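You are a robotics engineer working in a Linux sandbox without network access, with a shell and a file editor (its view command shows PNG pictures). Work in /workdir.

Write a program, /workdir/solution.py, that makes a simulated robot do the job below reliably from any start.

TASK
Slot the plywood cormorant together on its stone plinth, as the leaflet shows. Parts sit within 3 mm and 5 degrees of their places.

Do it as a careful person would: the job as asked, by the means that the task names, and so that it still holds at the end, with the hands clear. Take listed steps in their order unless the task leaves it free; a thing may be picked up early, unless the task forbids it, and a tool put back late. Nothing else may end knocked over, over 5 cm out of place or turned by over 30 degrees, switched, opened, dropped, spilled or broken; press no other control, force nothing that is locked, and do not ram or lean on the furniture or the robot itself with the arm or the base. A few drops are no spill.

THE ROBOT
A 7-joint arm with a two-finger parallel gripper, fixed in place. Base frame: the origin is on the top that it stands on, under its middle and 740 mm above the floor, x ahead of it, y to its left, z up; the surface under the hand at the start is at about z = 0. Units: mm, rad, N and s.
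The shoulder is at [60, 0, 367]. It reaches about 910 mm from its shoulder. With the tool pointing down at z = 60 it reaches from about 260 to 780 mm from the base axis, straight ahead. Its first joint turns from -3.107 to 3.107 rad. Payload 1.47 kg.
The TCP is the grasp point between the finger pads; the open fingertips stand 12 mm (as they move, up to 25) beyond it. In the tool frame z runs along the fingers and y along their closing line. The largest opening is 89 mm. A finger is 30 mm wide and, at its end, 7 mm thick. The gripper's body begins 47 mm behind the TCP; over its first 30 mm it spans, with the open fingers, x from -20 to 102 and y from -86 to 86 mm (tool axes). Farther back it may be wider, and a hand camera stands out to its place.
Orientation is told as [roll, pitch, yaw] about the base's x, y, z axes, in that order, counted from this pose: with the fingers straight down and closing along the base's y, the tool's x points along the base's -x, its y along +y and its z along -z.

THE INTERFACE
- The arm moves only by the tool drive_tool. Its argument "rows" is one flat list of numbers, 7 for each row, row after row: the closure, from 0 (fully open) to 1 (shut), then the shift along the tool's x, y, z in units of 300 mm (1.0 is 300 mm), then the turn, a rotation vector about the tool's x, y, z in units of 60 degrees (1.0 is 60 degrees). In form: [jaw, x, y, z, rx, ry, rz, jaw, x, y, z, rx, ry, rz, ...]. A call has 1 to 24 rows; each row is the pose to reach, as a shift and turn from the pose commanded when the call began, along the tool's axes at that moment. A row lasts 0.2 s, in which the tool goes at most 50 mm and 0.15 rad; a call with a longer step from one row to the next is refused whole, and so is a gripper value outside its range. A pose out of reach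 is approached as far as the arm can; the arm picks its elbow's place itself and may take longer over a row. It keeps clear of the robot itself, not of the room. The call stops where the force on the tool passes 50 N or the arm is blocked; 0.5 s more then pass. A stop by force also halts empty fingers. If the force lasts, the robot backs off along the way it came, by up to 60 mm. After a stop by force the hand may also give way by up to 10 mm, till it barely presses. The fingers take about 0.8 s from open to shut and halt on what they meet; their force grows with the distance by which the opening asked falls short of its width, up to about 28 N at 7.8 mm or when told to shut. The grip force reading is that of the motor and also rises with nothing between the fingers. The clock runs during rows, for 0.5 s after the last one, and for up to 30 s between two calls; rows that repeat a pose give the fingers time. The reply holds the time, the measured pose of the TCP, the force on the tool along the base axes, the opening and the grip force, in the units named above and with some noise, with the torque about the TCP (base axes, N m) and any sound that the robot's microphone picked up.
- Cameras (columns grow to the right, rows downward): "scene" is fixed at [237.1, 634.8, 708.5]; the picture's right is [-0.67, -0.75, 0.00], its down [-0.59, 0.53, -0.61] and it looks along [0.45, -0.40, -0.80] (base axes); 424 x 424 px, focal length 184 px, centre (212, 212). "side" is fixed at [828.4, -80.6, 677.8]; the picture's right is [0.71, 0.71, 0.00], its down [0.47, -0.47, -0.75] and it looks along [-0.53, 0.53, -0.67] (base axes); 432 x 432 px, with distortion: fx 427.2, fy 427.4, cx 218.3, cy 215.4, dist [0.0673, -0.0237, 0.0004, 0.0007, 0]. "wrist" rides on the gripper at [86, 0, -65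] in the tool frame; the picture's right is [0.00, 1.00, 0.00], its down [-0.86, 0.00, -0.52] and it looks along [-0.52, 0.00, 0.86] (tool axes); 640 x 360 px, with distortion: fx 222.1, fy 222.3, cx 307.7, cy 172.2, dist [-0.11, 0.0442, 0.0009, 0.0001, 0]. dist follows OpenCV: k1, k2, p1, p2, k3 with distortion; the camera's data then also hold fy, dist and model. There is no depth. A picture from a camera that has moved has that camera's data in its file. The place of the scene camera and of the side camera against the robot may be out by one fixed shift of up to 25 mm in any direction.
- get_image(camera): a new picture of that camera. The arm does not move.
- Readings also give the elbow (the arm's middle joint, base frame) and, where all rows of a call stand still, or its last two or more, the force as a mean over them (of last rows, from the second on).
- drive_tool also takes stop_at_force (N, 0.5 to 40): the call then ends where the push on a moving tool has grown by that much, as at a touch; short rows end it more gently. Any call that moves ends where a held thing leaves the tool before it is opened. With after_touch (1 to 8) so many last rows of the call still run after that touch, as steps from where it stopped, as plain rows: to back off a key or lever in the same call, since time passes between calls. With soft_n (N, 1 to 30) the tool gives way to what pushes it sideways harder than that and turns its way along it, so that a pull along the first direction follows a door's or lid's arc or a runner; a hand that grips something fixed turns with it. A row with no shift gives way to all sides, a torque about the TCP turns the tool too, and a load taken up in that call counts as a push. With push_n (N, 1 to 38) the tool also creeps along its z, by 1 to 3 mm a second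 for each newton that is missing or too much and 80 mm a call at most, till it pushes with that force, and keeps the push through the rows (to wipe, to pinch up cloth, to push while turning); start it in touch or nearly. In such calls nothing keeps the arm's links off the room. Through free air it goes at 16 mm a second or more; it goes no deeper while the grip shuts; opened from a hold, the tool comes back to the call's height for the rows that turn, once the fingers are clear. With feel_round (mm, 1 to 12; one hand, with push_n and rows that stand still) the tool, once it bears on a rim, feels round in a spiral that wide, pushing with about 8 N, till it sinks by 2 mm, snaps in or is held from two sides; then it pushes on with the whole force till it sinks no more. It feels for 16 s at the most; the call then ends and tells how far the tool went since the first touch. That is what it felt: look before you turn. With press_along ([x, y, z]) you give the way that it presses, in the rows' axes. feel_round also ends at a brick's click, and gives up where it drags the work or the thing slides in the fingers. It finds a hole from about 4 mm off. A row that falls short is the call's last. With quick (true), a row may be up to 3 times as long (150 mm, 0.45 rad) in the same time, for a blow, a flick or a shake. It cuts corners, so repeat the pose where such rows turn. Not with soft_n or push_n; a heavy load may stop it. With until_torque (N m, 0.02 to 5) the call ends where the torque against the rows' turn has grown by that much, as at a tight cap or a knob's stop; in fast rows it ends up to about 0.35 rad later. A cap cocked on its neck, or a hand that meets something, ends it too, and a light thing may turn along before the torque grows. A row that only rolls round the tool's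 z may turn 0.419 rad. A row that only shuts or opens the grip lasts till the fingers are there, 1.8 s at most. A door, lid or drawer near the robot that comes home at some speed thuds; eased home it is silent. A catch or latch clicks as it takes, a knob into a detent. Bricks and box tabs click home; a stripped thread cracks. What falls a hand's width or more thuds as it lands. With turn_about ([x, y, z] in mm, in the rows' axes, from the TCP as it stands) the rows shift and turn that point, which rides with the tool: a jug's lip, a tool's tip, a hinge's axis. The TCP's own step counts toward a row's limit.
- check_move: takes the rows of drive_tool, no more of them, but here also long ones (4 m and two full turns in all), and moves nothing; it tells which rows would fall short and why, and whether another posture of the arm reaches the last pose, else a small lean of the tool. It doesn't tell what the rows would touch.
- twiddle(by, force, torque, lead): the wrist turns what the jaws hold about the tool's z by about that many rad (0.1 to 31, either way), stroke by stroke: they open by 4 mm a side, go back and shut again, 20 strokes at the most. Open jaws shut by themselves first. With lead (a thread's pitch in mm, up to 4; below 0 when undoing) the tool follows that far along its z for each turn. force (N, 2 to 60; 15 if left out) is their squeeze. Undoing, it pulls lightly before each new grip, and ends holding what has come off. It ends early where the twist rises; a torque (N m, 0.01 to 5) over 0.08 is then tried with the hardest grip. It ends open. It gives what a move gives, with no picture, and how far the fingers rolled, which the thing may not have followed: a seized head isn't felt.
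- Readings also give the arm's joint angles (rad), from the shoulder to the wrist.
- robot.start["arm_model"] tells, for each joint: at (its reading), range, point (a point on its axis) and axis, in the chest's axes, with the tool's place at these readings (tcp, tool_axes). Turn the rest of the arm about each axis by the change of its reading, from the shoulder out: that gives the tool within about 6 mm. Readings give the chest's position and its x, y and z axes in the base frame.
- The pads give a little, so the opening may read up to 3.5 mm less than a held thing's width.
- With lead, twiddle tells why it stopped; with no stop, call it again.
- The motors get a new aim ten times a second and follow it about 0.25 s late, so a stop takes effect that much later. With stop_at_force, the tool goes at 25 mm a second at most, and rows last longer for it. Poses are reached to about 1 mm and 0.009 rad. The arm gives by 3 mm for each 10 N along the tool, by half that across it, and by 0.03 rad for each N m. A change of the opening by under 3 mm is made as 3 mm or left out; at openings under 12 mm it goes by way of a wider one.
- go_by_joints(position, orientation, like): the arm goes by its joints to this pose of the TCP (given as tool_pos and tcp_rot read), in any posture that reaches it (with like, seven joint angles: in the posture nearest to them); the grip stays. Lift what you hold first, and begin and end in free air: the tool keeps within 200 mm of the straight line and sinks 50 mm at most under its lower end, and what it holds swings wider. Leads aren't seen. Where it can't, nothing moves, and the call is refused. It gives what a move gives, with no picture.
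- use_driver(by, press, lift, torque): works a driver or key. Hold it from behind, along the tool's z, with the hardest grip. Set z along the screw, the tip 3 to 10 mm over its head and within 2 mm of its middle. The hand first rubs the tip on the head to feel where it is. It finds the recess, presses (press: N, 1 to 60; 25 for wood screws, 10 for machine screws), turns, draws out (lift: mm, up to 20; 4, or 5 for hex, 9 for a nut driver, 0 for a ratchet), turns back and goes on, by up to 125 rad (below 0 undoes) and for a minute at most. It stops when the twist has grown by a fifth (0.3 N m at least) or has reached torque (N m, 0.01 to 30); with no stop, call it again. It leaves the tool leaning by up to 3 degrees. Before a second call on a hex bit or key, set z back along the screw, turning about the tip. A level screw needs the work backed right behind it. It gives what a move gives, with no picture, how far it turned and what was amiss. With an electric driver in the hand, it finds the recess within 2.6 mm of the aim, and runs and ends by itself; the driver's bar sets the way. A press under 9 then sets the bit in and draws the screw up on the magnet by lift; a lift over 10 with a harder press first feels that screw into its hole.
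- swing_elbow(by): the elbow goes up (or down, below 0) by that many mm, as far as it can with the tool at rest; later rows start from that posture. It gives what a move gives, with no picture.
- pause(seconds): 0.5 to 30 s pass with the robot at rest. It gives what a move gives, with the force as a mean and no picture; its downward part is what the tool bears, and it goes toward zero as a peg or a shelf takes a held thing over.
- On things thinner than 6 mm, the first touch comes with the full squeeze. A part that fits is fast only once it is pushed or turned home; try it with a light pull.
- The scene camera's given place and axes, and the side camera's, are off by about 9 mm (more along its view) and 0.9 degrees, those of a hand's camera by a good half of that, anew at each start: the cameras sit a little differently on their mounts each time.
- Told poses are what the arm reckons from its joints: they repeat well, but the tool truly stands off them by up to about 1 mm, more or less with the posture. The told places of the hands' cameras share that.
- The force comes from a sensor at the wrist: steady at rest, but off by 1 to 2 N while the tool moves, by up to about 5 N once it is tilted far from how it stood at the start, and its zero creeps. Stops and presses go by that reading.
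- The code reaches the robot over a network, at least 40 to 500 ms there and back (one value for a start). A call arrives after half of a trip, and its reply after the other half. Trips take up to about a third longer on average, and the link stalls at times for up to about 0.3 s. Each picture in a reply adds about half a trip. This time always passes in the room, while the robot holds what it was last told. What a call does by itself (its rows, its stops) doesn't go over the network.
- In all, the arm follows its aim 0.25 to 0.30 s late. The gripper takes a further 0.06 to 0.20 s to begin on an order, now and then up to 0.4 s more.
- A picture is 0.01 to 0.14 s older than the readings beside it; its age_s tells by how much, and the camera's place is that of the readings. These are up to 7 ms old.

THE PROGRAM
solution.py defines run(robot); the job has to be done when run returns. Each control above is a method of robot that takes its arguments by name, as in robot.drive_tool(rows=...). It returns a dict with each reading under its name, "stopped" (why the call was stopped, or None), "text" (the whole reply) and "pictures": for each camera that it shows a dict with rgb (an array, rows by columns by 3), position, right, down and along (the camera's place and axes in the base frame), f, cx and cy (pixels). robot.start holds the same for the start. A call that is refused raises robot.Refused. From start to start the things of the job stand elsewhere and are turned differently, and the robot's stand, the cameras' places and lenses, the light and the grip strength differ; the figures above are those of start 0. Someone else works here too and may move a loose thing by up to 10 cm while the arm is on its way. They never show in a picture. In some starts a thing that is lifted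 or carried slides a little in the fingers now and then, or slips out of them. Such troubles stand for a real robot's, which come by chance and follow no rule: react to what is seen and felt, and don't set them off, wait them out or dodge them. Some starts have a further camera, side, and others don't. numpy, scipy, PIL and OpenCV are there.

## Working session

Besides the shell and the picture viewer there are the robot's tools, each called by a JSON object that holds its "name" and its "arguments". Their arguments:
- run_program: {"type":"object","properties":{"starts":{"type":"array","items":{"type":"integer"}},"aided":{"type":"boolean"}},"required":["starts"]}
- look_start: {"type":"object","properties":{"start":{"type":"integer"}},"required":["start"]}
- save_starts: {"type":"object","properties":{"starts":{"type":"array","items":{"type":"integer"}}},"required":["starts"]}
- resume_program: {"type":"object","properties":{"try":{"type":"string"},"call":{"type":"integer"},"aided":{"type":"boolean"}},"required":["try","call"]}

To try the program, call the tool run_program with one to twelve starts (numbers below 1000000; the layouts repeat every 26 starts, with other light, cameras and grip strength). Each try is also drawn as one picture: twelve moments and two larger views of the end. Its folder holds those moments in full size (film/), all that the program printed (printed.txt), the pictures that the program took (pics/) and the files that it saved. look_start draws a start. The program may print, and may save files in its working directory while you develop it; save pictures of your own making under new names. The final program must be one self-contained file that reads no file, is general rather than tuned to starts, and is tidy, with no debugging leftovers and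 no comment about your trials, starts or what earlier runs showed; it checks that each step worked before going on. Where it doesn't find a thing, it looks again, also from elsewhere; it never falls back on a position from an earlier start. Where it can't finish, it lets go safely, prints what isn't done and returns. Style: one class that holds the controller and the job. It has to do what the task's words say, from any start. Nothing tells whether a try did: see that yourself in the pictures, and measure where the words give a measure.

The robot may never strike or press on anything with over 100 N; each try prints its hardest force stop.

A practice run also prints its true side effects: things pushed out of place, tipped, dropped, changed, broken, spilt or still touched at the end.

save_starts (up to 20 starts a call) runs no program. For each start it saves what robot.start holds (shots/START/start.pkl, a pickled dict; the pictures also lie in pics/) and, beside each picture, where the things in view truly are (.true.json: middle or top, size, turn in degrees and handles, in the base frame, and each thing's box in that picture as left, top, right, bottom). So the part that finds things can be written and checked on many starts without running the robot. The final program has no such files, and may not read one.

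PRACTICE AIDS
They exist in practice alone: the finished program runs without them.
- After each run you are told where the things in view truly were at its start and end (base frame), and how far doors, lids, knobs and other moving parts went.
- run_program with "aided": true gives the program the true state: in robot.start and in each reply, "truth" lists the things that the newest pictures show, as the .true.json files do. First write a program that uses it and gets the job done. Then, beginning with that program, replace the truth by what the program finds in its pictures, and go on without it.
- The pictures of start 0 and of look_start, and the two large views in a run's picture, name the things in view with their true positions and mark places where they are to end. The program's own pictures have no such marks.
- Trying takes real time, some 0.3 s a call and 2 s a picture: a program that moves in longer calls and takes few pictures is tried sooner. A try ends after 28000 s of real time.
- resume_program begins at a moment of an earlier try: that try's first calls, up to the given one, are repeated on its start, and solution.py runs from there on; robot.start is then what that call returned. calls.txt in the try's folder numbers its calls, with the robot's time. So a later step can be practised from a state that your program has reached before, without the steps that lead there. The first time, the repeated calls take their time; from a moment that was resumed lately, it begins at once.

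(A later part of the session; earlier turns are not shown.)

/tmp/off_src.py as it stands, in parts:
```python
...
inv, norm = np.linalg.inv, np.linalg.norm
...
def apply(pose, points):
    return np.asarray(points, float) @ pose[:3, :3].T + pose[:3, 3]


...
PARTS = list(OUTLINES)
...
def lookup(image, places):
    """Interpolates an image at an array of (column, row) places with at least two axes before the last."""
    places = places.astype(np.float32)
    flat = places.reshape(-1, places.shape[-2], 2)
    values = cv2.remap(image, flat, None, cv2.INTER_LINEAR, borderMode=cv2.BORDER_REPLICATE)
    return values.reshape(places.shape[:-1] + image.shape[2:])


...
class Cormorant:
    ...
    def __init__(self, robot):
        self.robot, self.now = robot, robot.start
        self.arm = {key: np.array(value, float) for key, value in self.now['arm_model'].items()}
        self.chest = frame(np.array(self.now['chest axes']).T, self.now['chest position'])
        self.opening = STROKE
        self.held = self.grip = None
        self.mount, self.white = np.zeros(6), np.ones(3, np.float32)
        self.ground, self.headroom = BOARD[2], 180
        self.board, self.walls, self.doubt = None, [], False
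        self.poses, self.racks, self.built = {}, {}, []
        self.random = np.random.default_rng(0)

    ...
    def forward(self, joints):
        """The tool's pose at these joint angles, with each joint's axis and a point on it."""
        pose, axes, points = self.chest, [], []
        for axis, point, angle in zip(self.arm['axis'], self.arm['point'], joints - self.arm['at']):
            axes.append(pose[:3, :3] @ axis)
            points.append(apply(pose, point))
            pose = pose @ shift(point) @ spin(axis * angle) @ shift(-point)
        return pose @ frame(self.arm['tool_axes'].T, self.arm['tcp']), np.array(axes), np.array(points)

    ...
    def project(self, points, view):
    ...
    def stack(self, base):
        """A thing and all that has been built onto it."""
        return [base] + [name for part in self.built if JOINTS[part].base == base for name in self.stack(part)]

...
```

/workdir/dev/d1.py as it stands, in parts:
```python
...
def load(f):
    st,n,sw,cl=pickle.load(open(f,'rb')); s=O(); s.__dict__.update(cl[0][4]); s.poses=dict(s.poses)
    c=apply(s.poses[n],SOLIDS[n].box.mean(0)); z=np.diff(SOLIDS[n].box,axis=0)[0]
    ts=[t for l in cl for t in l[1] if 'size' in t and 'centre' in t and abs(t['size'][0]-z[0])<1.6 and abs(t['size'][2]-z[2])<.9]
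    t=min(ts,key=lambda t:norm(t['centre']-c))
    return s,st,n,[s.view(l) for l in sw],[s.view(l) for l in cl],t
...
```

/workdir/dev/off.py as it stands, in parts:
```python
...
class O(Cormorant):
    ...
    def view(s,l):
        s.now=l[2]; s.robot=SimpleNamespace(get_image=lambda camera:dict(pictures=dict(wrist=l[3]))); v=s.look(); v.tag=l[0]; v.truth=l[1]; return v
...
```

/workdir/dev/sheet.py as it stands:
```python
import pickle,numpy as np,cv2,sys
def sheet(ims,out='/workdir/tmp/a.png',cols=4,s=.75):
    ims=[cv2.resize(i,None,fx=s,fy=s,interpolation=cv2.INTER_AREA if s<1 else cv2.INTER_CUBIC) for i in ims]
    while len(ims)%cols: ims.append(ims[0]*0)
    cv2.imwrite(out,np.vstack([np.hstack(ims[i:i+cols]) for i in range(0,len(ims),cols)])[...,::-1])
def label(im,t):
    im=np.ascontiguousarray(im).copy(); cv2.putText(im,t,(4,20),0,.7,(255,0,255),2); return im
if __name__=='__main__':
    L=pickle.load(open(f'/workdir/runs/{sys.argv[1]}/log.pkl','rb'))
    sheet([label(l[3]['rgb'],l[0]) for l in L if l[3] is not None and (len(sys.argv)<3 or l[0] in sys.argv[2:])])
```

View /workdir/tmp/a.png

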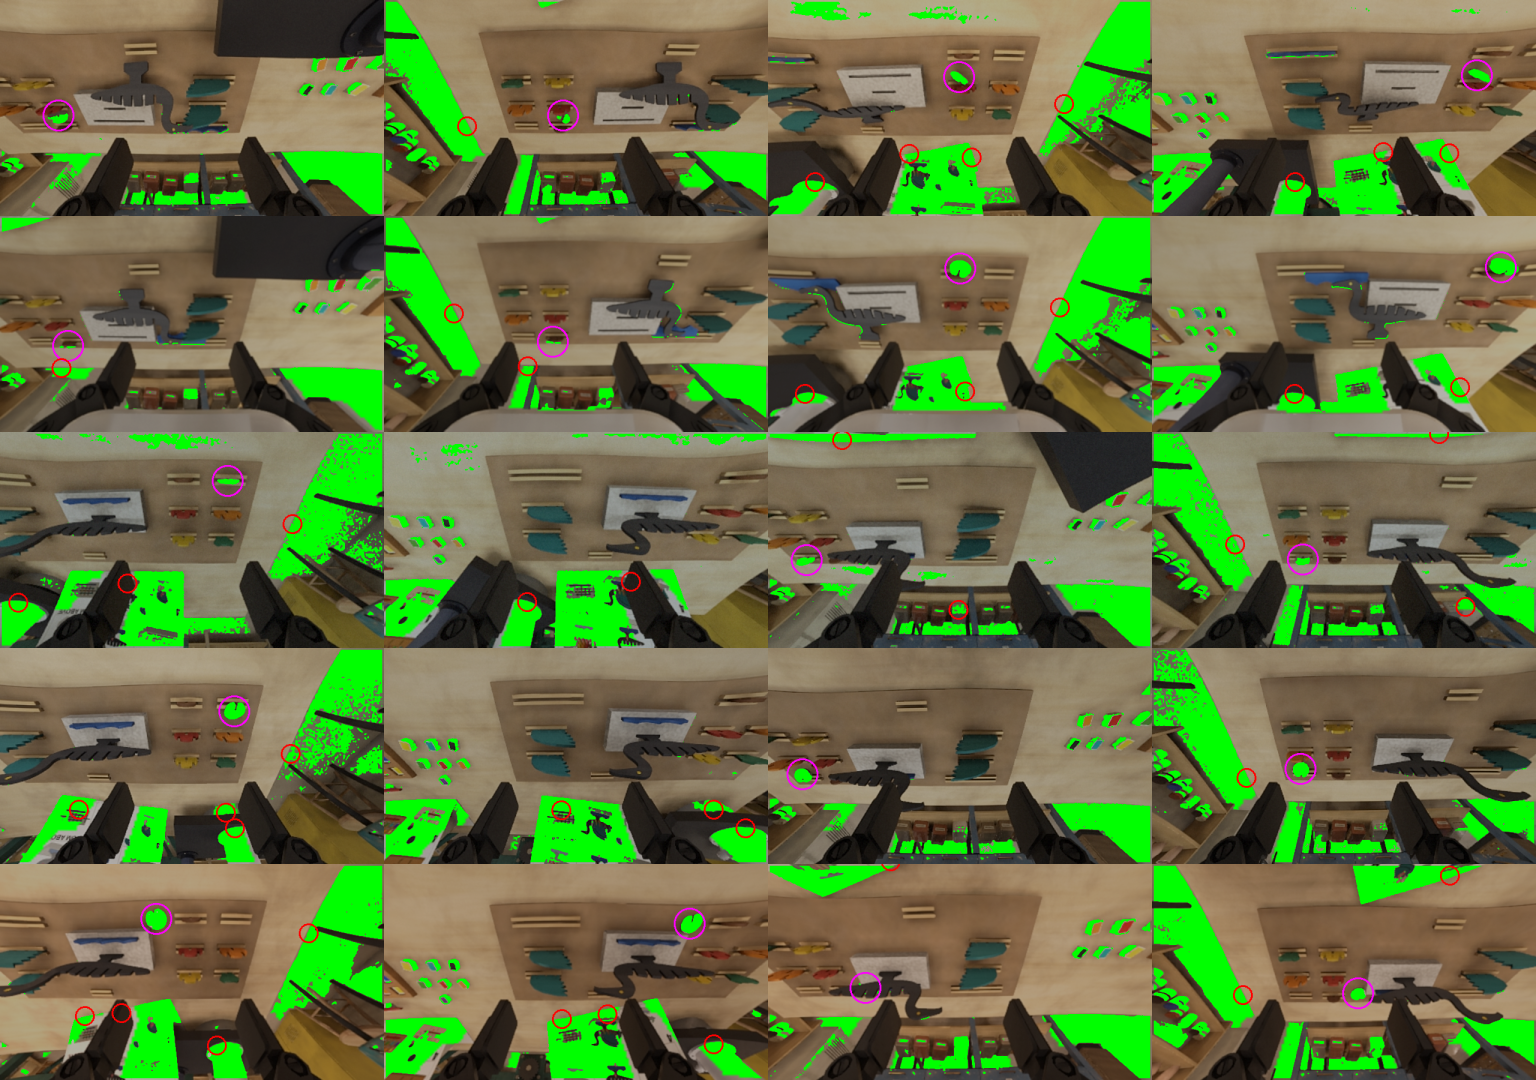

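```bash
cd /workdir/dev; cat > d10.py <<'E'
from off import *
L=pickle.load(open('/workdir/runs/015_start13/log.pkl','rb')); s=O(); s.__dict__.update(L[-1][4]); vs=[(i,s.view(l)) for i,l in enumerate(L)]
ims=[]
for n in PARTS:
    R=s.racks[n]; W=600; k=3.2; x,y=np.meshgrid((np.arange(W)-W/2)/k,(np.arange(160)-80)/k); G=apply(R,np.stack([x,y,0*x+11.5],-1))
    c=[(norm((v.told[:3,3]-R[:3,3])*(1,1,.3)),i) for i,v in vs if (n in L[i][4]['built'] or n=='wing2' and i>len(L)-3) and lookup(v.clear,s.project(G[::40,::60],v)).mean()>.95]
    if not c: continue
    v=vs[min(c)[1]][1]; im=(np.clip(cv2.remap(v.rgb,np.float32(s.project(G,v)),None,cv2.INTER_CUBIC),0,1)*255).astype(np.uint8)
    for g in range(-90,91,10):
        for h in range(-20,21,10): cv2.circle(im,(int(W/2+g*k),int(80+h*k)),1+(g==0),(0,0,255),-1)
    ims.append(caption(im,n))
sheet(ims,cols=2,s=1.2)
for f in sorted(glob.glob('/workdir/runs/015_*/log.pkl')):
    st=pickle.load(open(f,'rb'))[14][4]; print(np.array([apply(inv(st['board']),st['racks'][n][:3,3])[:2] for n in PARTS]).round().astype(int).tolist())
E
python d10.py
```

```text
[[-240, 109], [-91, -116], [300, 108], [195, -42], [300, 33], [195, 33], [195, 108], [300, -42], [-233, 34], [-243, -41]]
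[[240, -108], [90, 116], [-300, -108], [-195, 41], [-300, -34], [-195, -34], [-195, -109], [-300, 41], [242, 42], [232, -33]]
[[242, -104], [88, 118], [-298, -114], [-195, 38], [-299, -39], [-194, -37], [-193, -112], [-301, 36], [241, 46], [232, -29]]
[[241, -109], [90, 117], [-300, -108], [-195, 42], [-300, -33], [-195, -33], [-195, -108], [-300, 42], [243, 42], [233, -34]]
[[241, -109], [90, 117], [-300, -109], [-195, 41], [-300, -34], [-195, -33], [-195, -109], [-300, 41], [243, 42], [233, -33]]
[[241, -108], [90, 117], [-300, -109], [-195, 41], [-300, -34], [-195, -34], [-195, -109], [-301, 41], [242, 42], [232, -33]]
```

View /workdir/tmp/a.png

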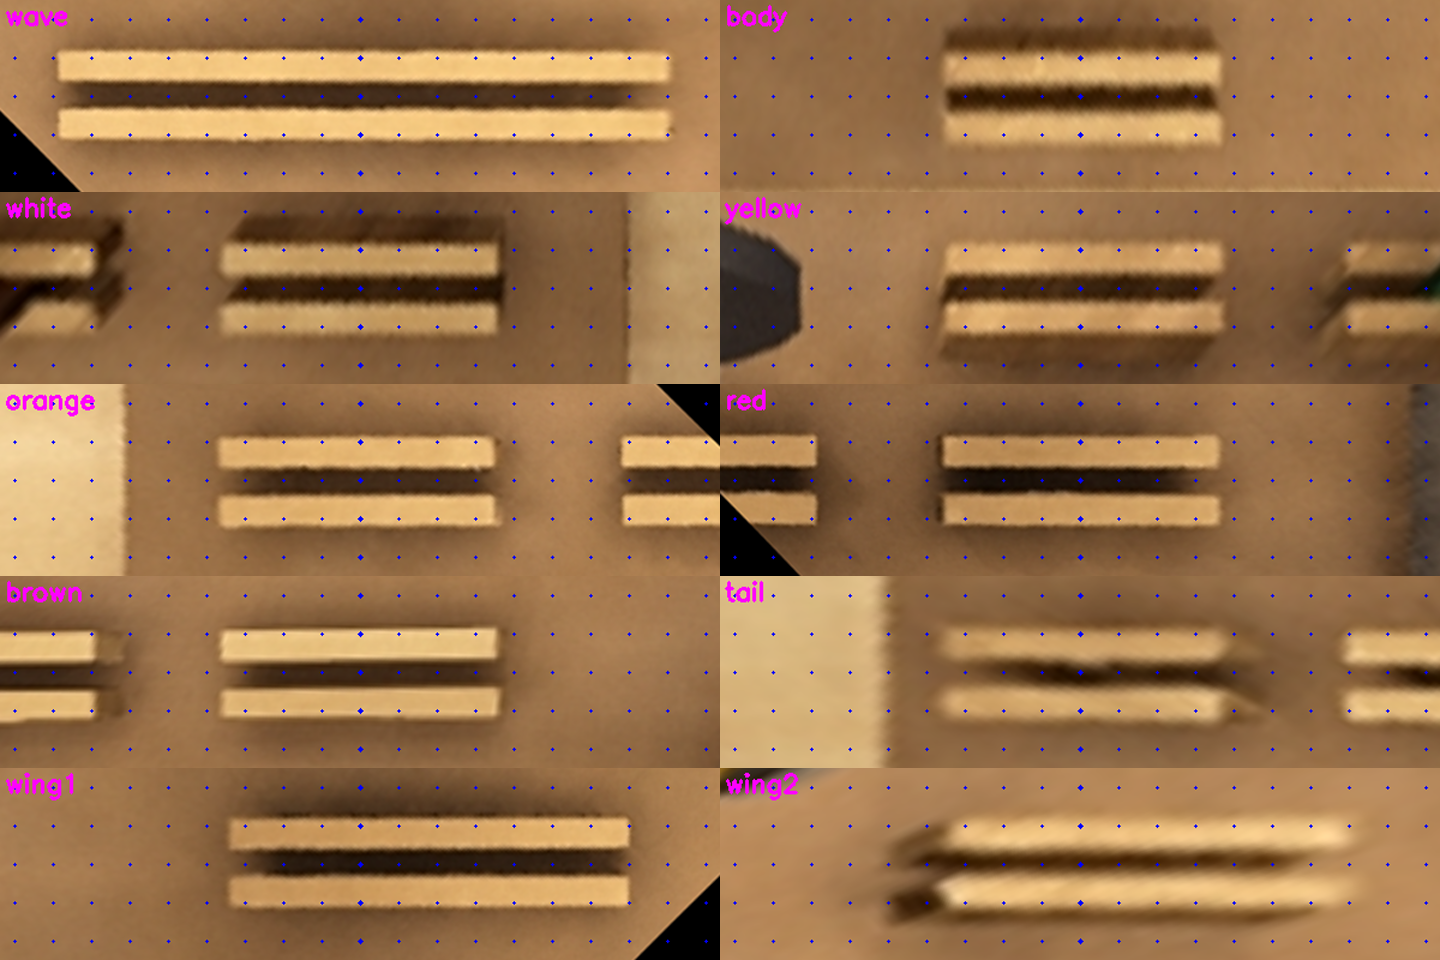

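```bash
cd /workdir/dev; cat > d11.py <<'E'
from off import *
ims=[]
for k in ('015_start1','016_start11','016_start15','015_start10','015_start13','016_start5'):
    im=cv2.imread(f'/workdir/runs/{k}/film.png')[600:,:640,::-1]; ims.append(caption(im[:,110:530],k))
sheet(ims,cols=3,s=1.2)
d=pickle.load(open(glob.glob('/workdir/shots/*/start.pkl')[0],'rb')); A=d['arm_model']; print(np.array(A['point']),np.array(A['axis']),np.array(A['range']).T,A['tcp'],np.array(A['tool_axes']))
print([norm(np.subtract(p,A['tcp'])).round() for p in A['point']])
E
python d11.py
```

```text
[[ 60.    0.    0. ]
 [ 60.    0.    0. ]
 [ 19.  257.3 134. ]
 [ 68.7 256.5 150.9]
 [391.8 123.9 187.7]
 [391.8 123.9 187.7]
 [455.2  83.   90.3]] [[ 0.    0.    1.  ]
 [-0.99 -0.16  0.  ]
 [-0.14  0.88  0.46]
 [ 0.29  0.48 -0.83]
 [ 0.84 -0.54 -0.02]
 [ 0.54  0.84  0.  ]
 [-0.    0.   -1.  ]] [[-3.05 -2.02 -3.05 -0.05 -3.05 -1.66 -3.05]
 [ 3.05  2.06  3.05  3.16  3.05  3.11  3.05]] [454.6, 83.5, -59.5] [[-1.  0.  0.]
 [ 0.  1.  0.]
 [-0.  0. -1.]]
[np.float64(408.0), np.float64(408.0), np.float64(507.0), np.float64(472.0), np.float64(258.0), np.float64(258.0), np.float64(150.0)]
```

View /workdir/tmp/a.png

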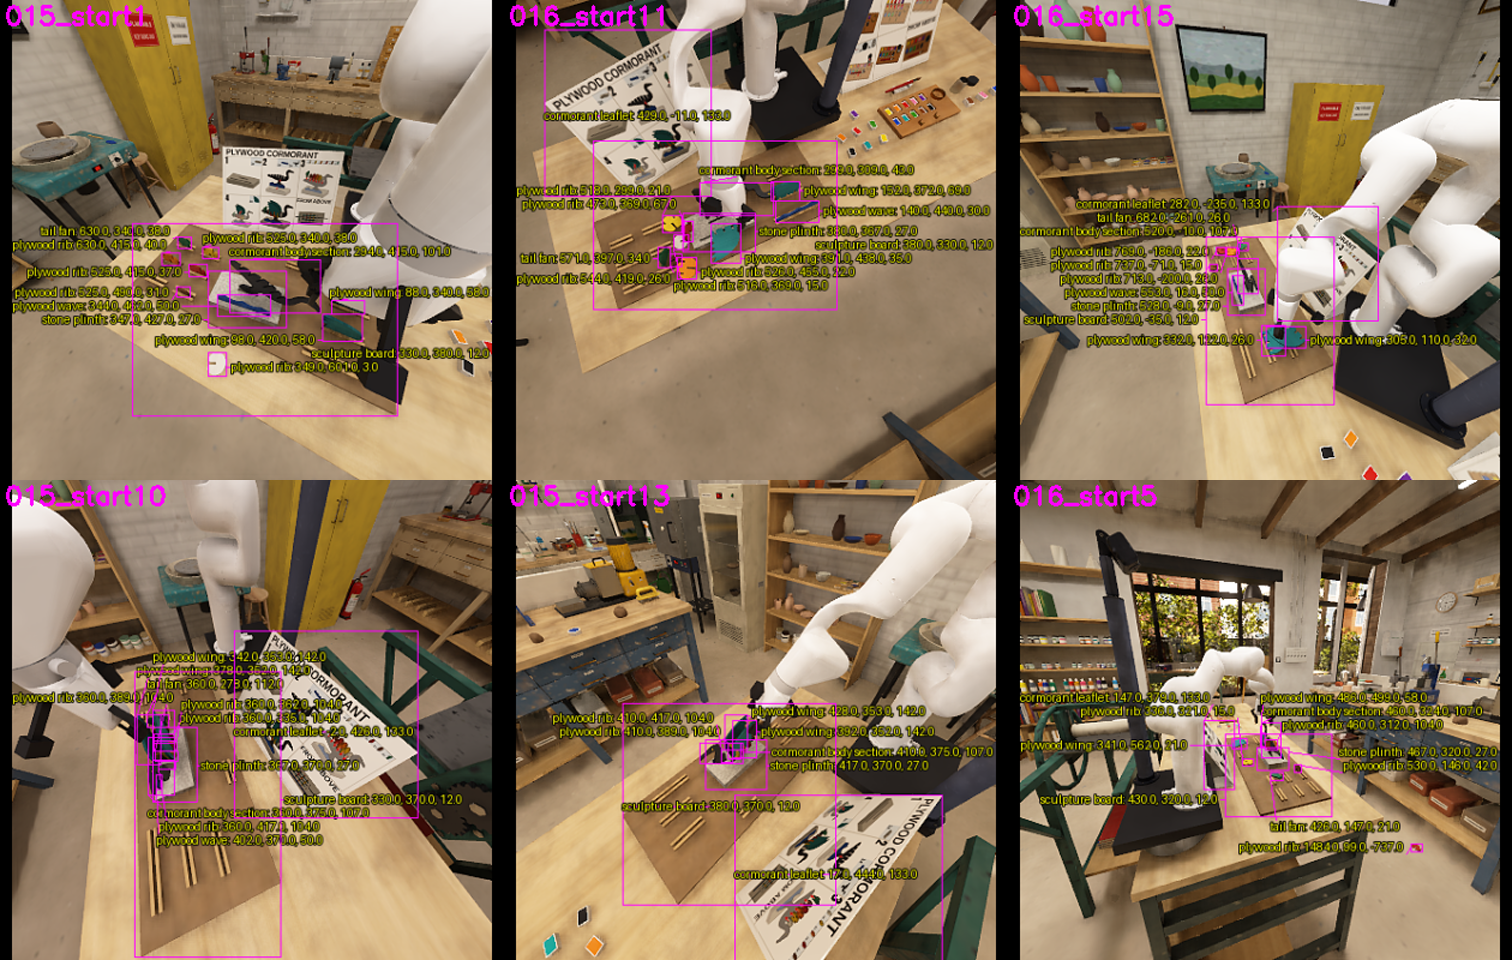

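```bash
cd /workdir; ls -la . src dev data | head -150; wc -l src/*.py
```

```text
.:
total 104
drwxr-xr-x 10 agent agent  4096 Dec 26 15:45 .
drwxr-xr-x 22 root  root   4096 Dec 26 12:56 ..
drwxr-xr-x  2 agent agent  4096 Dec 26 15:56 data
drwxr-xr-x  2 agent agent  4096 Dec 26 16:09 dev
drwxr-xr-x  2 agent agent  4096 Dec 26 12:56 pics
drwxr-xr-x 46 agent agent  4096 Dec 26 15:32 runs
drwxr-xr-x 42 agent agent  4096 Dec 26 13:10 shots
-rw-r--r--  1 agent agent 63886 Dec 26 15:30 solution.py
drwxr-xr-x  2 agent agent  4096 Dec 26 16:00 src
drwxr-xr-x  3 agent agent  4096 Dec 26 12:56 start0
drwxr-xr-x  2 agent agent  4096 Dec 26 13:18 tmp

data:
total 401624
drwxr-xr-x  2 agent agent    4096 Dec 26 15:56 .
drwxr-xr-x 10 agent agent    4096 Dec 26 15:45 ..
-rw-r--r--  1 agent agent 4876612 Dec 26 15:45 c_11_body.pkl
-rw-r--r--  1 agent agent 4876649 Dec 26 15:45 c_11_brown.pkl
-rw-r--r--  1 agent agent 5572545 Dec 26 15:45 c_11_orange.pkl
-rw-r--r--  1 agent agent 5573120 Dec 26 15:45 c_11_red.pkl
-rw-r--r--  1 agent agent 5573112 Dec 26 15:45 c_11_tail.pkl
-rw-r--r--  1 agent agent 5572502 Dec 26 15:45 c_11_wave.pkl
-rw-r--r--  1 agent agent 5573154 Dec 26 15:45 c_11_white.pkl
-rw-r--r--  1 agent agent 5572525 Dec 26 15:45 c_11_wing1.pkl
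-rw-r--r--  1 agent agent 5572980 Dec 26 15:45 c_11_wing2.pkl
-rw-r--r--  1 agent agent 5573115 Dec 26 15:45 c_11_yellow.pkl
-rw-r--r--  1 agent agent 4876669 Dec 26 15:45 c_12_body.pkl
-rw-r--r--  1 agent agent 5572988 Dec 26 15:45 c_12_brown.pkl
-rw-r--r--  1 agent agent 5572538 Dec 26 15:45 c_12_orange.pkl
-rw-r--r--  1 agent agent 5572547 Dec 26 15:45 c_12_red.pkl
-rw-r--r--  1 agent agent 4876645 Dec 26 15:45 c_12_tail.pkl
-rw-r--r--  1 agent agent 4876194 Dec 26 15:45 c_12_wave.pkl
-rw-r--r--  1 agent agent 5573144 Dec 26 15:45 c_12_wing1.pkl
-rw-r--r--  1 agent agent 5573160 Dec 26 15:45 c_12_wing2.pkl
-rw-r--r--  1 agent agent 5573142 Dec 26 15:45 c_12_yellow.pkl
-rw-r--r--  1 agent agent 5573110 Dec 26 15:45 c_14_body.pkl
-rw-r--r--  1 agent agent 5573130 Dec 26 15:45 c_14_brown.pkl
-rw-r--r--  1 agent agent 5572985 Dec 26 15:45 c_14_orange.pkl
-rw-r--r--  1 agent agent 5573126 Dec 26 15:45 c_14_red.pkl
-rw-r--r--  1 agent agent 5573140 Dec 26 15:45 c_14_tail.pkl
-rw-r--r--  1 agent agent 5572771 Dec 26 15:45 c_14_wave.pkl
-rw-r--r--  1 agent agent 4876250 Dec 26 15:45 c_14_white.pkl
-rw-r--r--  1 agent agent 5573137 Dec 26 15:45 c_14_wing1.pkl
-rw-r--r--  1 agent agent 5573122 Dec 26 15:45 c_14_wing2.pkl
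-rw-r--r--  1 agent agent 5573132 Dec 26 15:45 c_14_yellow.pkl
-rw-r--r--  1 agent agent 4876428 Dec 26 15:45 c_15_brown.pkl
-rw-r--r--  1 agent agent 5573201 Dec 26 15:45 c_15_orange.pkl
-rw-r--r--  1 agent agent 5572740 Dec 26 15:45 c_15_red.pkl
-rw-r--r--  1 agent agent 5573198 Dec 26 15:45 c_15_tail.pkl
-rw-r--r--  1 agent agent 5572884 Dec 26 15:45 c_15_white.pkl
-rw-r--r--  1 agent agent 5573586 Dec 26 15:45 c_15_wing1.pkl
-rw-r--r--  1 agent agent 5573568 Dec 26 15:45 c_15_wing2.pkl
-rw-r--r--  1 agent agent 5573052 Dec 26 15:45 c_2_brown.pkl
-rw-r--r--  1 agent agent 5572555 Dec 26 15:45 c_2_red.pkl
-rw-r--r--  1 agent agent 5572878 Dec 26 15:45 c_2_tail.pkl
-rw-r--r--  1 agent agent 5572415 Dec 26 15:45 c_2_white.pkl
-rw-r--r--  1 agent agent 5573188 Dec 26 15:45 c_2_wing1.pkl
-rw-r--r--  1 agent agent 5573428 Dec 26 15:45 c_2_wing2.pkl
-rw-r--r--  1 agent agent 5573144 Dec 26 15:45 c_2_yellow.pkl
-rw-r--r--  1 agent agent 5573206 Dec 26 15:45 c_5_brown.pkl
-rw-r--r--  1 agent agent 5573377 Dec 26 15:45 c_5_orange.pkl
-rw-r--r--  1 agent agent 5573483 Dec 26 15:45 c_5_tail.pkl
-rw-r--r--  1 agent agent 4180506 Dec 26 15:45 c_5_wing1.pkl
-rw-r--r--  1 agent agent 5573869 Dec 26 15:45 c_5_wing2.pkl
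-rw-r--r--  1 agent agent 4180510 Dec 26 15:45 c_5_yellow.pkl
-rw-r--r--  1 agent agent 4876782 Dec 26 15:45 c_6_wing1.pkl
-rw-r--r--  1 agent agent 5573287 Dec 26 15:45 c_6_wing2.pkl
-rw-r--r--  1 agent agent 5573127 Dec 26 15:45 c_8_body.pkl
-rw-r--r--  1 agent agent 5573424 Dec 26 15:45 c_8_orange.pkl
-rw-r--r--  1 agent agent 4876660 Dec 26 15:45 c_8_red.pkl
-rw-r--r--  1 agent agent 4876343 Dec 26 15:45 c_8_tail.pkl
-rw-r--r--  1 agent agent 5572985 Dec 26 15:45 c_8_white.pkl
-rw-r--r--  1 agent agent 4876836 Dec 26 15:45 c_8_wing1.pkl
-rw-r--r--  1 agent agent 5573325 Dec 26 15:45 c_8_yellow.pkl
-rw-r--r--  1 agent agent 4876844 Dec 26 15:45 c_9_brown.pkl
-rw-r--r--  1 agent agent 5573365 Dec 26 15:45 c_9_orange.pkl
-rw-r--r--  1 agent agent 5573329 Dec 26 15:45 c_9_red.pkl
-rw-r--r--  1 agent agent 5573351 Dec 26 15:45 c_9_tail.pkl
-rw-r--r--  1 agent agent 4180399 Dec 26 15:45 c_9_wing2.pkl
-rw-r--r--  1 agent agent 4180361 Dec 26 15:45 c_9_yellow.pkl
-rw-r--r--  1 agent agent  287210 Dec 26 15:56 col.pkl
-rw-r--r--  1 agent agent 7641380 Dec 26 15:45 ex_11.pkl
-rw-r--r--  1 agent agent 7641424 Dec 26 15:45 ex_12.pkl
-rw-r--r--  1 agent agent 7641544 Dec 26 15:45 ex_14.pkl
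-rw-r--r--  1 agent agent 7641709 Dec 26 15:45 ex_15.pkl
-rw-r--r--  1 agent agent 7641252 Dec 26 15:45 ex_2.pkl
-rw-r--r--  1 agent agent 7641974 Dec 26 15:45 ex_5.pkl
-rw-r--r--  1 agent agent 7641385 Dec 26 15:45 ex_6.pkl
-rw-r--r--  1 agent agent 7641824 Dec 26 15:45 ex_8.pkl
-rw-r--r--  1 agent agent 6946950 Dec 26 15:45 ex_9.pkl
-rw-r--r--  1 agent agent    5899 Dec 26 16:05 poses0.pkl
-rw-r--r--  1 agent agent    5572 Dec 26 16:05 poses1.pkl

dev:
total 812
drwxr-xr-x  2 agent agent   4096 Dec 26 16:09 .
drwxr-xr-x 10 agent agent   4096 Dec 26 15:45 ..
-rw-r--r--  1 agent agent   1857 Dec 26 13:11 base.py
-rw-r--r--  1 agent agent    366 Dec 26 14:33 build.py
-rw-r--r--  1 agent agent   3330 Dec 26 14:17 cal.pkl
-rw-r--r--  1 agent agent   1006 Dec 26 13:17 cal0.py
-rw-r--r--  1 agent agent   2213 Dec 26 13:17 cal1.py
-rw-r--r--  1 agent agent   1135 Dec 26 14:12 col.py
-rw-r--r--  1 agent agent   3105 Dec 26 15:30 collect.py
-rw-r--r--  1 agent agent 623038 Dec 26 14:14 colours.pkl
-rw-r--r--  1 agent agent   1061 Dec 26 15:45 d1.py
-rw-r--r--  1 agent agent   1039 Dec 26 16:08 d10.py
-rw-r--r--  1 agent agent    506 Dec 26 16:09 d11.py
-rw-r--r--  1 agent agent   1377 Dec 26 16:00 d2.py
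-rw-r--r--  1 agent agent    767 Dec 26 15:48 d3.py
-rw-r--r--  1 agent agent   1929 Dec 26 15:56 d4.py
-rw-r--r--  1 agent agent   1275 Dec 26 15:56 d5.py
-rw-r--r--  1 agent agent    747 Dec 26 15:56 d6.py
-rw-r--r--  1 agent agent   1137 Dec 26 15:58 d7.py
-rw-r--r--  1 agent agent    839 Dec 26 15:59 d8.py
-rw-r--r--  1 agent agent    797 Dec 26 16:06 d9.py
-rw-r--r--  1 agent agent    641 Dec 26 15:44 data.py
-rw-r--r--  1 agent agent    643 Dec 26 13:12 e1.py
-rw-r--r--  1 agent agent   1456 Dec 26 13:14 e2.py
-rw-r--r--  1 agent agent   1636 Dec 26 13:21 e3.py
-rw-r--r--  1 agent agent   1138 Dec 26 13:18 faces.py
-rw-r--r--  1 agent agent   3364 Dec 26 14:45 gold.pkl
-rw-r--r--  1 agent agent   4663 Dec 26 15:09 h.py
-rw-r--r--  1 agent agent   1685 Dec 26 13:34 lib.py
-rw-r--r--  1 agent agent   1539 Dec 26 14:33 off.py
-rw-r--r--  1 agent agent    910 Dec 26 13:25 shapes.py
-rw-r--r--  1 agent agent    664 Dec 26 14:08 sheet.py
-rw-r--r--  1 agent agent   5737 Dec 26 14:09 survey.py
-rw-r--r--  1 agent agent    282 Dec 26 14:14 t1.py
-rw-r--r--  1 agent agent   2030 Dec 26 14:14 t2.py
-rw-r--r--  1 agent agent    699 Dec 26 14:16 t3.py
-rw-r--r--  1 agent agent    959 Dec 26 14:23 t4.py
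-rw-r--r--  1 agent agent    395 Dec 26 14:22 t5.py
-rw-r--r--  1 agent agent   1525 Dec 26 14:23 t6.py
-rw-r--r--  1 agent agent   1032 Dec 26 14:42 t7.py
-rw-r--r--  1 agent agent   1327 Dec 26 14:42 t8.py
-rw-r--r--  1 agent agent  12187 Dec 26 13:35 v1.py
-rw-r--r--  1 agent agent  12037 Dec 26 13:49 v2.py
-rw-r--r--  1 agent agent   3403 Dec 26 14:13 vis.py
-rw-r--r--  1 agent agent    240 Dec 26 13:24 x2.npy

src:
total 84
drwxr-xr-x  2 agent agent  4096 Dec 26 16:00 .
drwxr-xr-x 10 agent agent  4096 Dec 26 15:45 ..
-rw-r--r--  1 agent agent  1928 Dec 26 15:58 a_geometry.py
-rw-r--r--  1 agent agent  6228 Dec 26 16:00 b2_solids.py
-rw-r--r--  1 agent agent   951 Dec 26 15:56 b3_paint.py
   78 src/a_geometry.py
  129 src/b2_solids.py
   22 src/b3_paint.py
   46 src/b4_grips.py
   80 src/b_shapes.py
  161 src/c_motion.py
  234 src/d_vision.py
  383 src/e_job.py
 1133 total
```

```bash
cd /workdir; cat src/a_geometry.py src/b_shapes.py src/b2_solids.py src/b3_paint.py
```

```text
"""Slots the plywood cormorant together on its stone plinth.

Lengths are in mm. Poses are 4 x 4 matrices in the base frame. A flat part has
x along its face, y through its thickness and z up from its lower edge.
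"""
import itertools
from collections import Counter
from types import SimpleNamespace

import cv2
import numpy as np
from scipy.ndimage import gaussian_filter1d, label
from scipy.optimize import least_squares
from scipy.spatial import cKDTree
from scipy.spatial.transform import Rotation

X, Y, Z = np.eye(3)
inv, norm = np.linalg.inv, np.linalg.norm


def frame(rotation=np.eye(3), origin=(0, 0, 0)):
    pose = np.eye(4)
    pose[:3, :3], pose[:3, 3] = rotation, origin
    return pose


def shift(offset):
    return frame(origin=offset)


def spin(vector):
    return frame(cv2.Rodrigues(np.array(vector, float))[0])


def turn(axis, degrees):
    return spin(axis * np.radians(degrees))


def nudge(change):
    """A small move, given in mm along and degrees about x, y and z."""
    return shift(change[:3]) @ spin(np.radians(change[3:6]))


def rotation_vector(pose):
    return Rotation.from_matrix(pose[:3, :3]).as_rotvec()


def apply(pose, points):
    return np.asarray(points, float) @ pose[:3, :3].T + pose[:3, 3]


def heading(pose):
    return np.degrees(np.arctan2(pose[1, 0], pose[0, 0]))


def lying(pose):
    return abs(pose[2, 1]) > 0.65


def difference(first, second):
    """The distance in mm and the angle in degrees between two poses."""
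    return norm(first[:3, 3] - second[:3, 3]), np.degrees(norm(rotation_vector(inv(first) @ second)))


def unit(vectors):
    return vectors / (norm(vectors, axis=-1, keepdims=True) + 1e-9)


def soften(misses):
    """Shrinks large misses so that outliers barely count in a least-squares fit."""
    return np.sign(misses) * np.sqrt(np.log1p(misses ** 2))


def wrap(angle):
    return (angle + np.pi) % (2 * np.pi) - np.pi


DOWN = turn(Y, 180)


def slot(x, first_mouth, last_mouth, root):
    return [(x + 3.25, first_mouth), (x + 3.25, root), (x - 3.25, root), (x - 3.25, last_mouth)]


def mirrored(half):
    return half + [(-x, z) for x, z in half[::-1] if x > 0.1]


def rib(width, height, notched=False):
    """An ellipse with a flat foot and a slot up to its middle; some have two notches for the wings."""
    radius = height / (1 + np.sqrt(0.75))
    middle, last = height - radius, np.arccos(42.5 / width) if notched else np.pi / 2
    half = [(3.25, middle), (3.25, 1.5), (4.5, 0)]
    half += [(width / 2 * np.cos(t), middle + radius * np.sin(t)) for t in np.linspace(-np.pi / 3, last, 14)]
    if notched:
        half += [(21.25, middle + 8), (14.75, middle + 8), (14.75, height - 6.5), (12.5, height - 2.5),
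                 (6, height - 0.6), (0, height)]
    return mirrored(half)


# The kit, in the leaflet's order of assembly. Outlines run counterclockwise.
RIB_SLOTS = dict(white=46, yellow=19, orange=-8, red=-35, brown=-62, tail=-92)
WING = ([(-30, 0)] + [corner for x in (-17, 10, 37) for corner in slot(x, 0, 0, 14)[::-1]]
        + [(50, 0), (52, 21), (47, 46), (33, 65), (10, 79), (-24, 90), (-52, 92), (-39, 81.5), (-52, 76.5),
           (-37, 66.5), (-48, 60.5), (-33, 51.5), (-43, 43.5), (-29, 36.5), (-34, 28), (-30, 22)])
OUTLINES = dict(
    wave=([(-75, 0), (75, 0)]
          + [(crest + x, z) for crest in (50, 0, -50)
             for x, z in ((25, 24), (16, 25), (8, 29), (0, 36), (-8, 29), (-16, 25))] + [(-75, 24)]),
    body=([(-30, 0), (30, 0), (30, 23.5), (14, 33), (14, 51), (32, 52.8), (45, 55.2), (58, 59.7), (70, 66.2),
           (79, 74), (85, 83), (87, 92), (86.5, 104), (83.5, 117), (79.5, 129), (78.5, 138), (82, 144.5),
           (92, 146.5), (110, 148.5), (124, 148.5), (130, 147), (131.5, 150), (127, 155), (113, 160), (96, 165),
           (84, 166.3), (74, 163.5), (66, 156), (60.5, 145), (60, 133), (62, 121), (64, 110), (63, 102.5), (57, 99)]
          + slot(46, 98.5, 100.5, 78) + slot(19, 103.5, 104, 78) + slot(-8, 104.5, 104.3, 78)
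          + slot(-35, 102.3, 101, 78) + slot(-62, 96, 94.5, 78) + slot(-92, 90, 89, 78)
          + [(-106, 86.5), (-116, 83), (-122, 77.5), (-119, 72.5), (-108, 69), (-85, 65.3), (-60, 60.3),
             (-38, 54.5), (-14, 51), (-14, 33), (-30, 23.5)]),
    white=rib(46, 43),
    yellow=rib(60, 52, notched=True),
    orange=rib(66, 56, notched=True),
    red=rib(60, 50, notched=True),
    brown=rib(42, 37),
    tail=mirrored([(3.25, 16), (3.25, 0), (13, 0), (16, 17), (27, 38.5), (22, 48), (15.5, 52), (9, 47.5), (0, 49)]),
    wing1=WING,
    wing2=WING,
)
PARTS = list(OUTLINES)
OUTLINES.update(plinth=[(-100, 0), (100, 0), (100, 30), (-100, 30)])
BOARD, RAIL_HEIGHT = (370, 150, 12), 11


def joint(base, seat, entry, play, push, hold=None):
    """How a part goes into a slot.

    seat is its pose on the base, entry the height over that at which they first meet, play the height from
    which it slides home by itself, push the force (N) that it may take and hold the fingertips' place (x, z).
    """
    return SimpleNamespace(base=base, seat=seat, entry=entry, play=play, push=push, hold=hold)


def rib_seat(name, height):
    return shift((RIB_SLOTS[name], 0, height)) @ turn(Z, -90)


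JOINTS = dict(
    wave=joint('plinth', shift((0, -35.5, 20)), 10, 6.5, 9, (0, 20)),
    body=joint('plinth', shift((0, 6.5, 12)), 18, 9, 10, (5, 78)),
    white=joint('body', rib_seat('white', 58.5), 43, 13, 4, (22, 13.5)),
    yellow=joint('body', rib_seat('yellow', 54), 51, 19, 5, (0, 37)),
    orange=joint('body', rib_seat('orange', 52), 53, 19, 5, (0, 41)),
    red=joint('body', rib_seat('red', 55), 48, 19, 5, (0, 35)),
    brown=joint('body', rib_seat('brown', 61.5), 35, 14, 4, (0, 25)),
    tail=joint('body', rib_seat('tail', 62), 29, 9, 4, (0, 33)),
    wing1=joint('orange', inv(rib_seat('orange', 52)) @ shift((-18, 18, 72)), 33, 8, 5, (-8, 54)),
    wing2=joint('orange', inv(rib_seat('orange', 52)) @ shift((-18, -18, 72)), 33, 8, 5, (-8, 54)),
)
INTO_RACK = joint('board', None, RAIL_HEIGHT, 6, 4)
ONTO_BOARD = joint('board', None, 10, 15, 4)


def solid(outline, thickness):
    """A flat shape's box, a map of the depth inside its outline, and points on its faces and edges.

    Each edge point comes with the edge's direction and the normals of the two faces that meet there.
    """
    corners = np.insert(np.array(outline, float), 1, 0, axis=1)
    sides = np.roll(corners, -1, axis=0) - corners
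    normals = unit(np.cross(Y, sides))
    half = Y * thickness / 2
    edges = []
    for corner, side, normal, before in zip(corners, sides, normals, np.roll(normals, 1, axis=0)):
        for part, sign in itertools.product(midpoints(norm(side) / 3), (1, -1)):
            edges.append((corner + part * side + sign * half, unit(side), normal, sign * Y))
        if before @ side < 0:
            edges += [(corner + (2 * part - 1) * half, Y, normal, before) for part in midpoints(thickness / 3)]
    box = np.array([corners.min(0) - half, corners.max(0) + half])
    origin = np.floor(box[0, ::2]) - 10
    mask = np.zeros((box[1, ::2] - origin + 10).astype(int)[::-1], np.uint8)
    cv2.fillPoly(mask, [np.round((corners[:, ::2] - origin) * 16).astype(np.int32)], 1, shift=4)
    inner = np.insert(np.argwhere(mask[::5, ::5])[:, ::-1] * 5 + origin, 1, 0, axis=1)
    edges = np.array(edges)
    cloud = np.vstack([edges[:, 0], inner - half, inner + half])
    rim = edges[edges[:, 3, 1] > 0.9]
    return SimpleNamespace(box=box, origin=origin, depth=-signed_distance(mask), inner=inner, edges=edges, cloud=cloud,
                           rim=rim[:, 0] - half, normals=rim[:, 2], centre=inner.mean(0))


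def signed_distance(mask):
    outside, inside = (np.minimum(cv2.distanceTransform(layer, cv2.DIST_L2, 3), 999) for layer in (1 - mask, mask))
    return outside - inside + mask - 0.5


def midpoints(count):
    count = max(1, round(count))
    return (np.arange(count) + 0.5) / count


def plan_grid(pose, half_length, half_width, step):
    """A rectangular grid of points in a pose's x-y plane."""
    x, y = np.meshgrid(np.arange(-half_length, half_length + 1, step), np.arange(-half_width, half_width + 1, step))
    return apply(pose, np.stack([x, y, 0 * x], -1))


def match_plan(plan, grid, pattern, radius, yaws):
    """Finds a pattern in a plan view over a square grid. Gives the correlation and the pattern's pose.

    pattern(x, y) tells where it is bright and where it counts; radius is its size in cells of the grid.
    """
    step, best = norm(grid[0, 1] - grid[0, 0]), (-1, None)
    for yaw in yaws:
        x, y, _ = np.moveaxis(plan_grid(turn(Z, -yaw), radius * step, radius * step, step), -1, 0)
        bright, counts = (np.float32(layer) for layer in pattern(x, y))
        scores = cv2.matchTemplate(np.float32(plan), cv2.GaussianBlur(bright, (0, 0), 1), cv2.TM_CCOEFF_NORMED,
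                                   mask=counts)
        scores = np.where(abs(scores) < 1, scores, 0)
        row, column = np.unravel_index(scores.argmax(), scores.shape)
        if scores[row, column] > best[0]:
            best = scores[row, column], shift(grid[row + radius, column + radius]) @ turn(Z, yaw)
    return best


def lookup(image, places):
    """Interpolates an image at an array of (column, row) places with at least two axes before the last."""
    places = places.astype(np.float32)
    flat = places.reshape(-1, places.shape[-2], 2)
    values = cv2.remap(image, flat, None, cv2.INTER_LINEAR, borderMode=cv2.BORDER_REPLICATE)
    return values.reshape(places.shape[:-1] + image.shape[2:])


def box_crossing(box, start, rays):
    """Where rays enter and leave a box, as fractions of their lengths."""
    hits = (box[:, None] - start) / np.where(abs(rays) < 1e-6, 1e-6, rays)
    return np.maximum(hits.min(0).max(1), 0), np.minimum(hits.max(0).min(1), 1)


SOLIDS = {name: solid(outline, 102 if name == 'plinth' else 6) for name, outline in OUTLINES.items()}


def fingertip(opening):
    """How far the fingertips stand beyond the TCP."""
    return np.sqrt(55 ** 2 - (opening / 2 - 9) ** 2) - 30


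def hand_boxes(opening):
    """Boxes around the fingers and the palm, in tool axes."""
    tip, half = fingertip(opening), opening / 2
    finger = np.array([[(-15, half, tip - 22), (15, half + 7, tip)],
                       [(-15, half, tip - 48), (15, half + 12, tip - 22)],
                       [(-16, half, tip - 70), (16, half + 20, tip - 42)],
                       [(-12, half, tip - 100), (12, half + 42, tip - 52)]])
    return np.vstack([finger, np.sort(finger * (1, -1, 1), axis=1), [[(-20, -45, -77), (20, 45, -47)]]])


WRIST_BOXES = np.array([[(-38, -55, -260), (38, 55, -77)], [(-62, -22, -140), (-35, 22, -88)],
                        [(68, -22, -105), (118, 22, -55)], [(35, -10, -150), (90, 10, -85)],
                        [(-80, -80, -310), (80, 80, -200)]])
CAMERA = np.array([86, 0, -65])
STROKE = 89


def box_corners(boxes):
    return np.array([corner for box in boxes for corner in itertools.product(*box.T)])


def box_gap(boxes, points):
    """The least distance from points to boxes, up to 30 mm; below 0 where a point is inside."""
    points = points[((points > boxes.min((0, 1)) - 30) & (points < boxes.max((0, 1)) + 30)).all(1)]
    beyond = np.maximum(boxes[:, :1] - points, points - boxes[:, 1:])
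    return (norm(np.maximum(beyond, 0), axis=2) + np.minimum(beyond.max(2), 0)).min(initial=30)


def path(start, end, step):
    """Poses at even steps along a straight line."""
    offset, twist = end[:3, 3] - start[:3, 3], rotation_vector(inv(start) @ end)
    count = int(np.ceil(max(norm(offset) / step, norm(twist) / 0.1, 1)))
    return [shift(part * offset) @ start @ spin(part * twist) for part in np.arange(1, count + 1) / count]


def viewpoint(target, distance, yaw, pitch=0, roll=0, slant=0.3):
    """The tool's pose from which its camera sees a point at that slant from the fingers' direction."""
    attitude = turn(Z, yaw) @ turn(X, 180) @ turn(Y, pitch) @ turn(X, roll)
    return shift(target) @ attitude @ shift(-distance * unit(Z - slant * X) - CAMERA)


def leaned_out(pose, target, degrees):
    """A pose swung about a point so that the wrist comes nearer to the robot."""
    return shift(target) @ turn(unit(np.cross(target, Z)), degrees) @ shift(-target) @ pose

# Ranges of hue (degrees), saturation and value under white light; a paint may have several.
ANY_HUE = (-100, 400)
TEAL = [((162, 202), (0.33, 2), (0.05, 2))]
PAINTS = dict(
    wave=[((208, 260), (0.3, 2), (0.08, 2))],
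    body=[(ANY_HUE, (-1, 0.36), (-1, 0.33)), ((-100, 25), (-1, 0.25), (-1, 0.48))],
    white=[(ANY_HUE, (-1, 0.13), (0.45, 2)), ((0, 38), (-1, 0.22), (0.38, 2)), ((0, 34), (-1, 0.29), (0.33, 2))],
    yellow=[((37, 75), (0.6, 2), (0.25, 2)), ((47, 75), (0.45, 2), (0.7, 2))],
    orange=[((18, 32), (0.72, 2), (0.36, 2)), ((26, 41), (0.62, 2), (0.7, 2))],
    red=[((-20, 15), (0.5, 2), (0.12, 2))],
    brown=[((14, 28), (0.5, 0.82), (0.1, 0.75))],
    tail=[((85, 157), (0.22, 2), (0.1, 2))],
    wing1=TEAL,
    wing2=TEAL,
    plinth=[(ANY_HUE, (-1, 0.2), (0.35, 2))],
    board=[((24, 38), (0.3, 0.6), (0.25, 2))],
)


def alike(name, other):
    return PAINTS[name] is PAINTS[other] or (name, other) == ('white', 'plinth')
```

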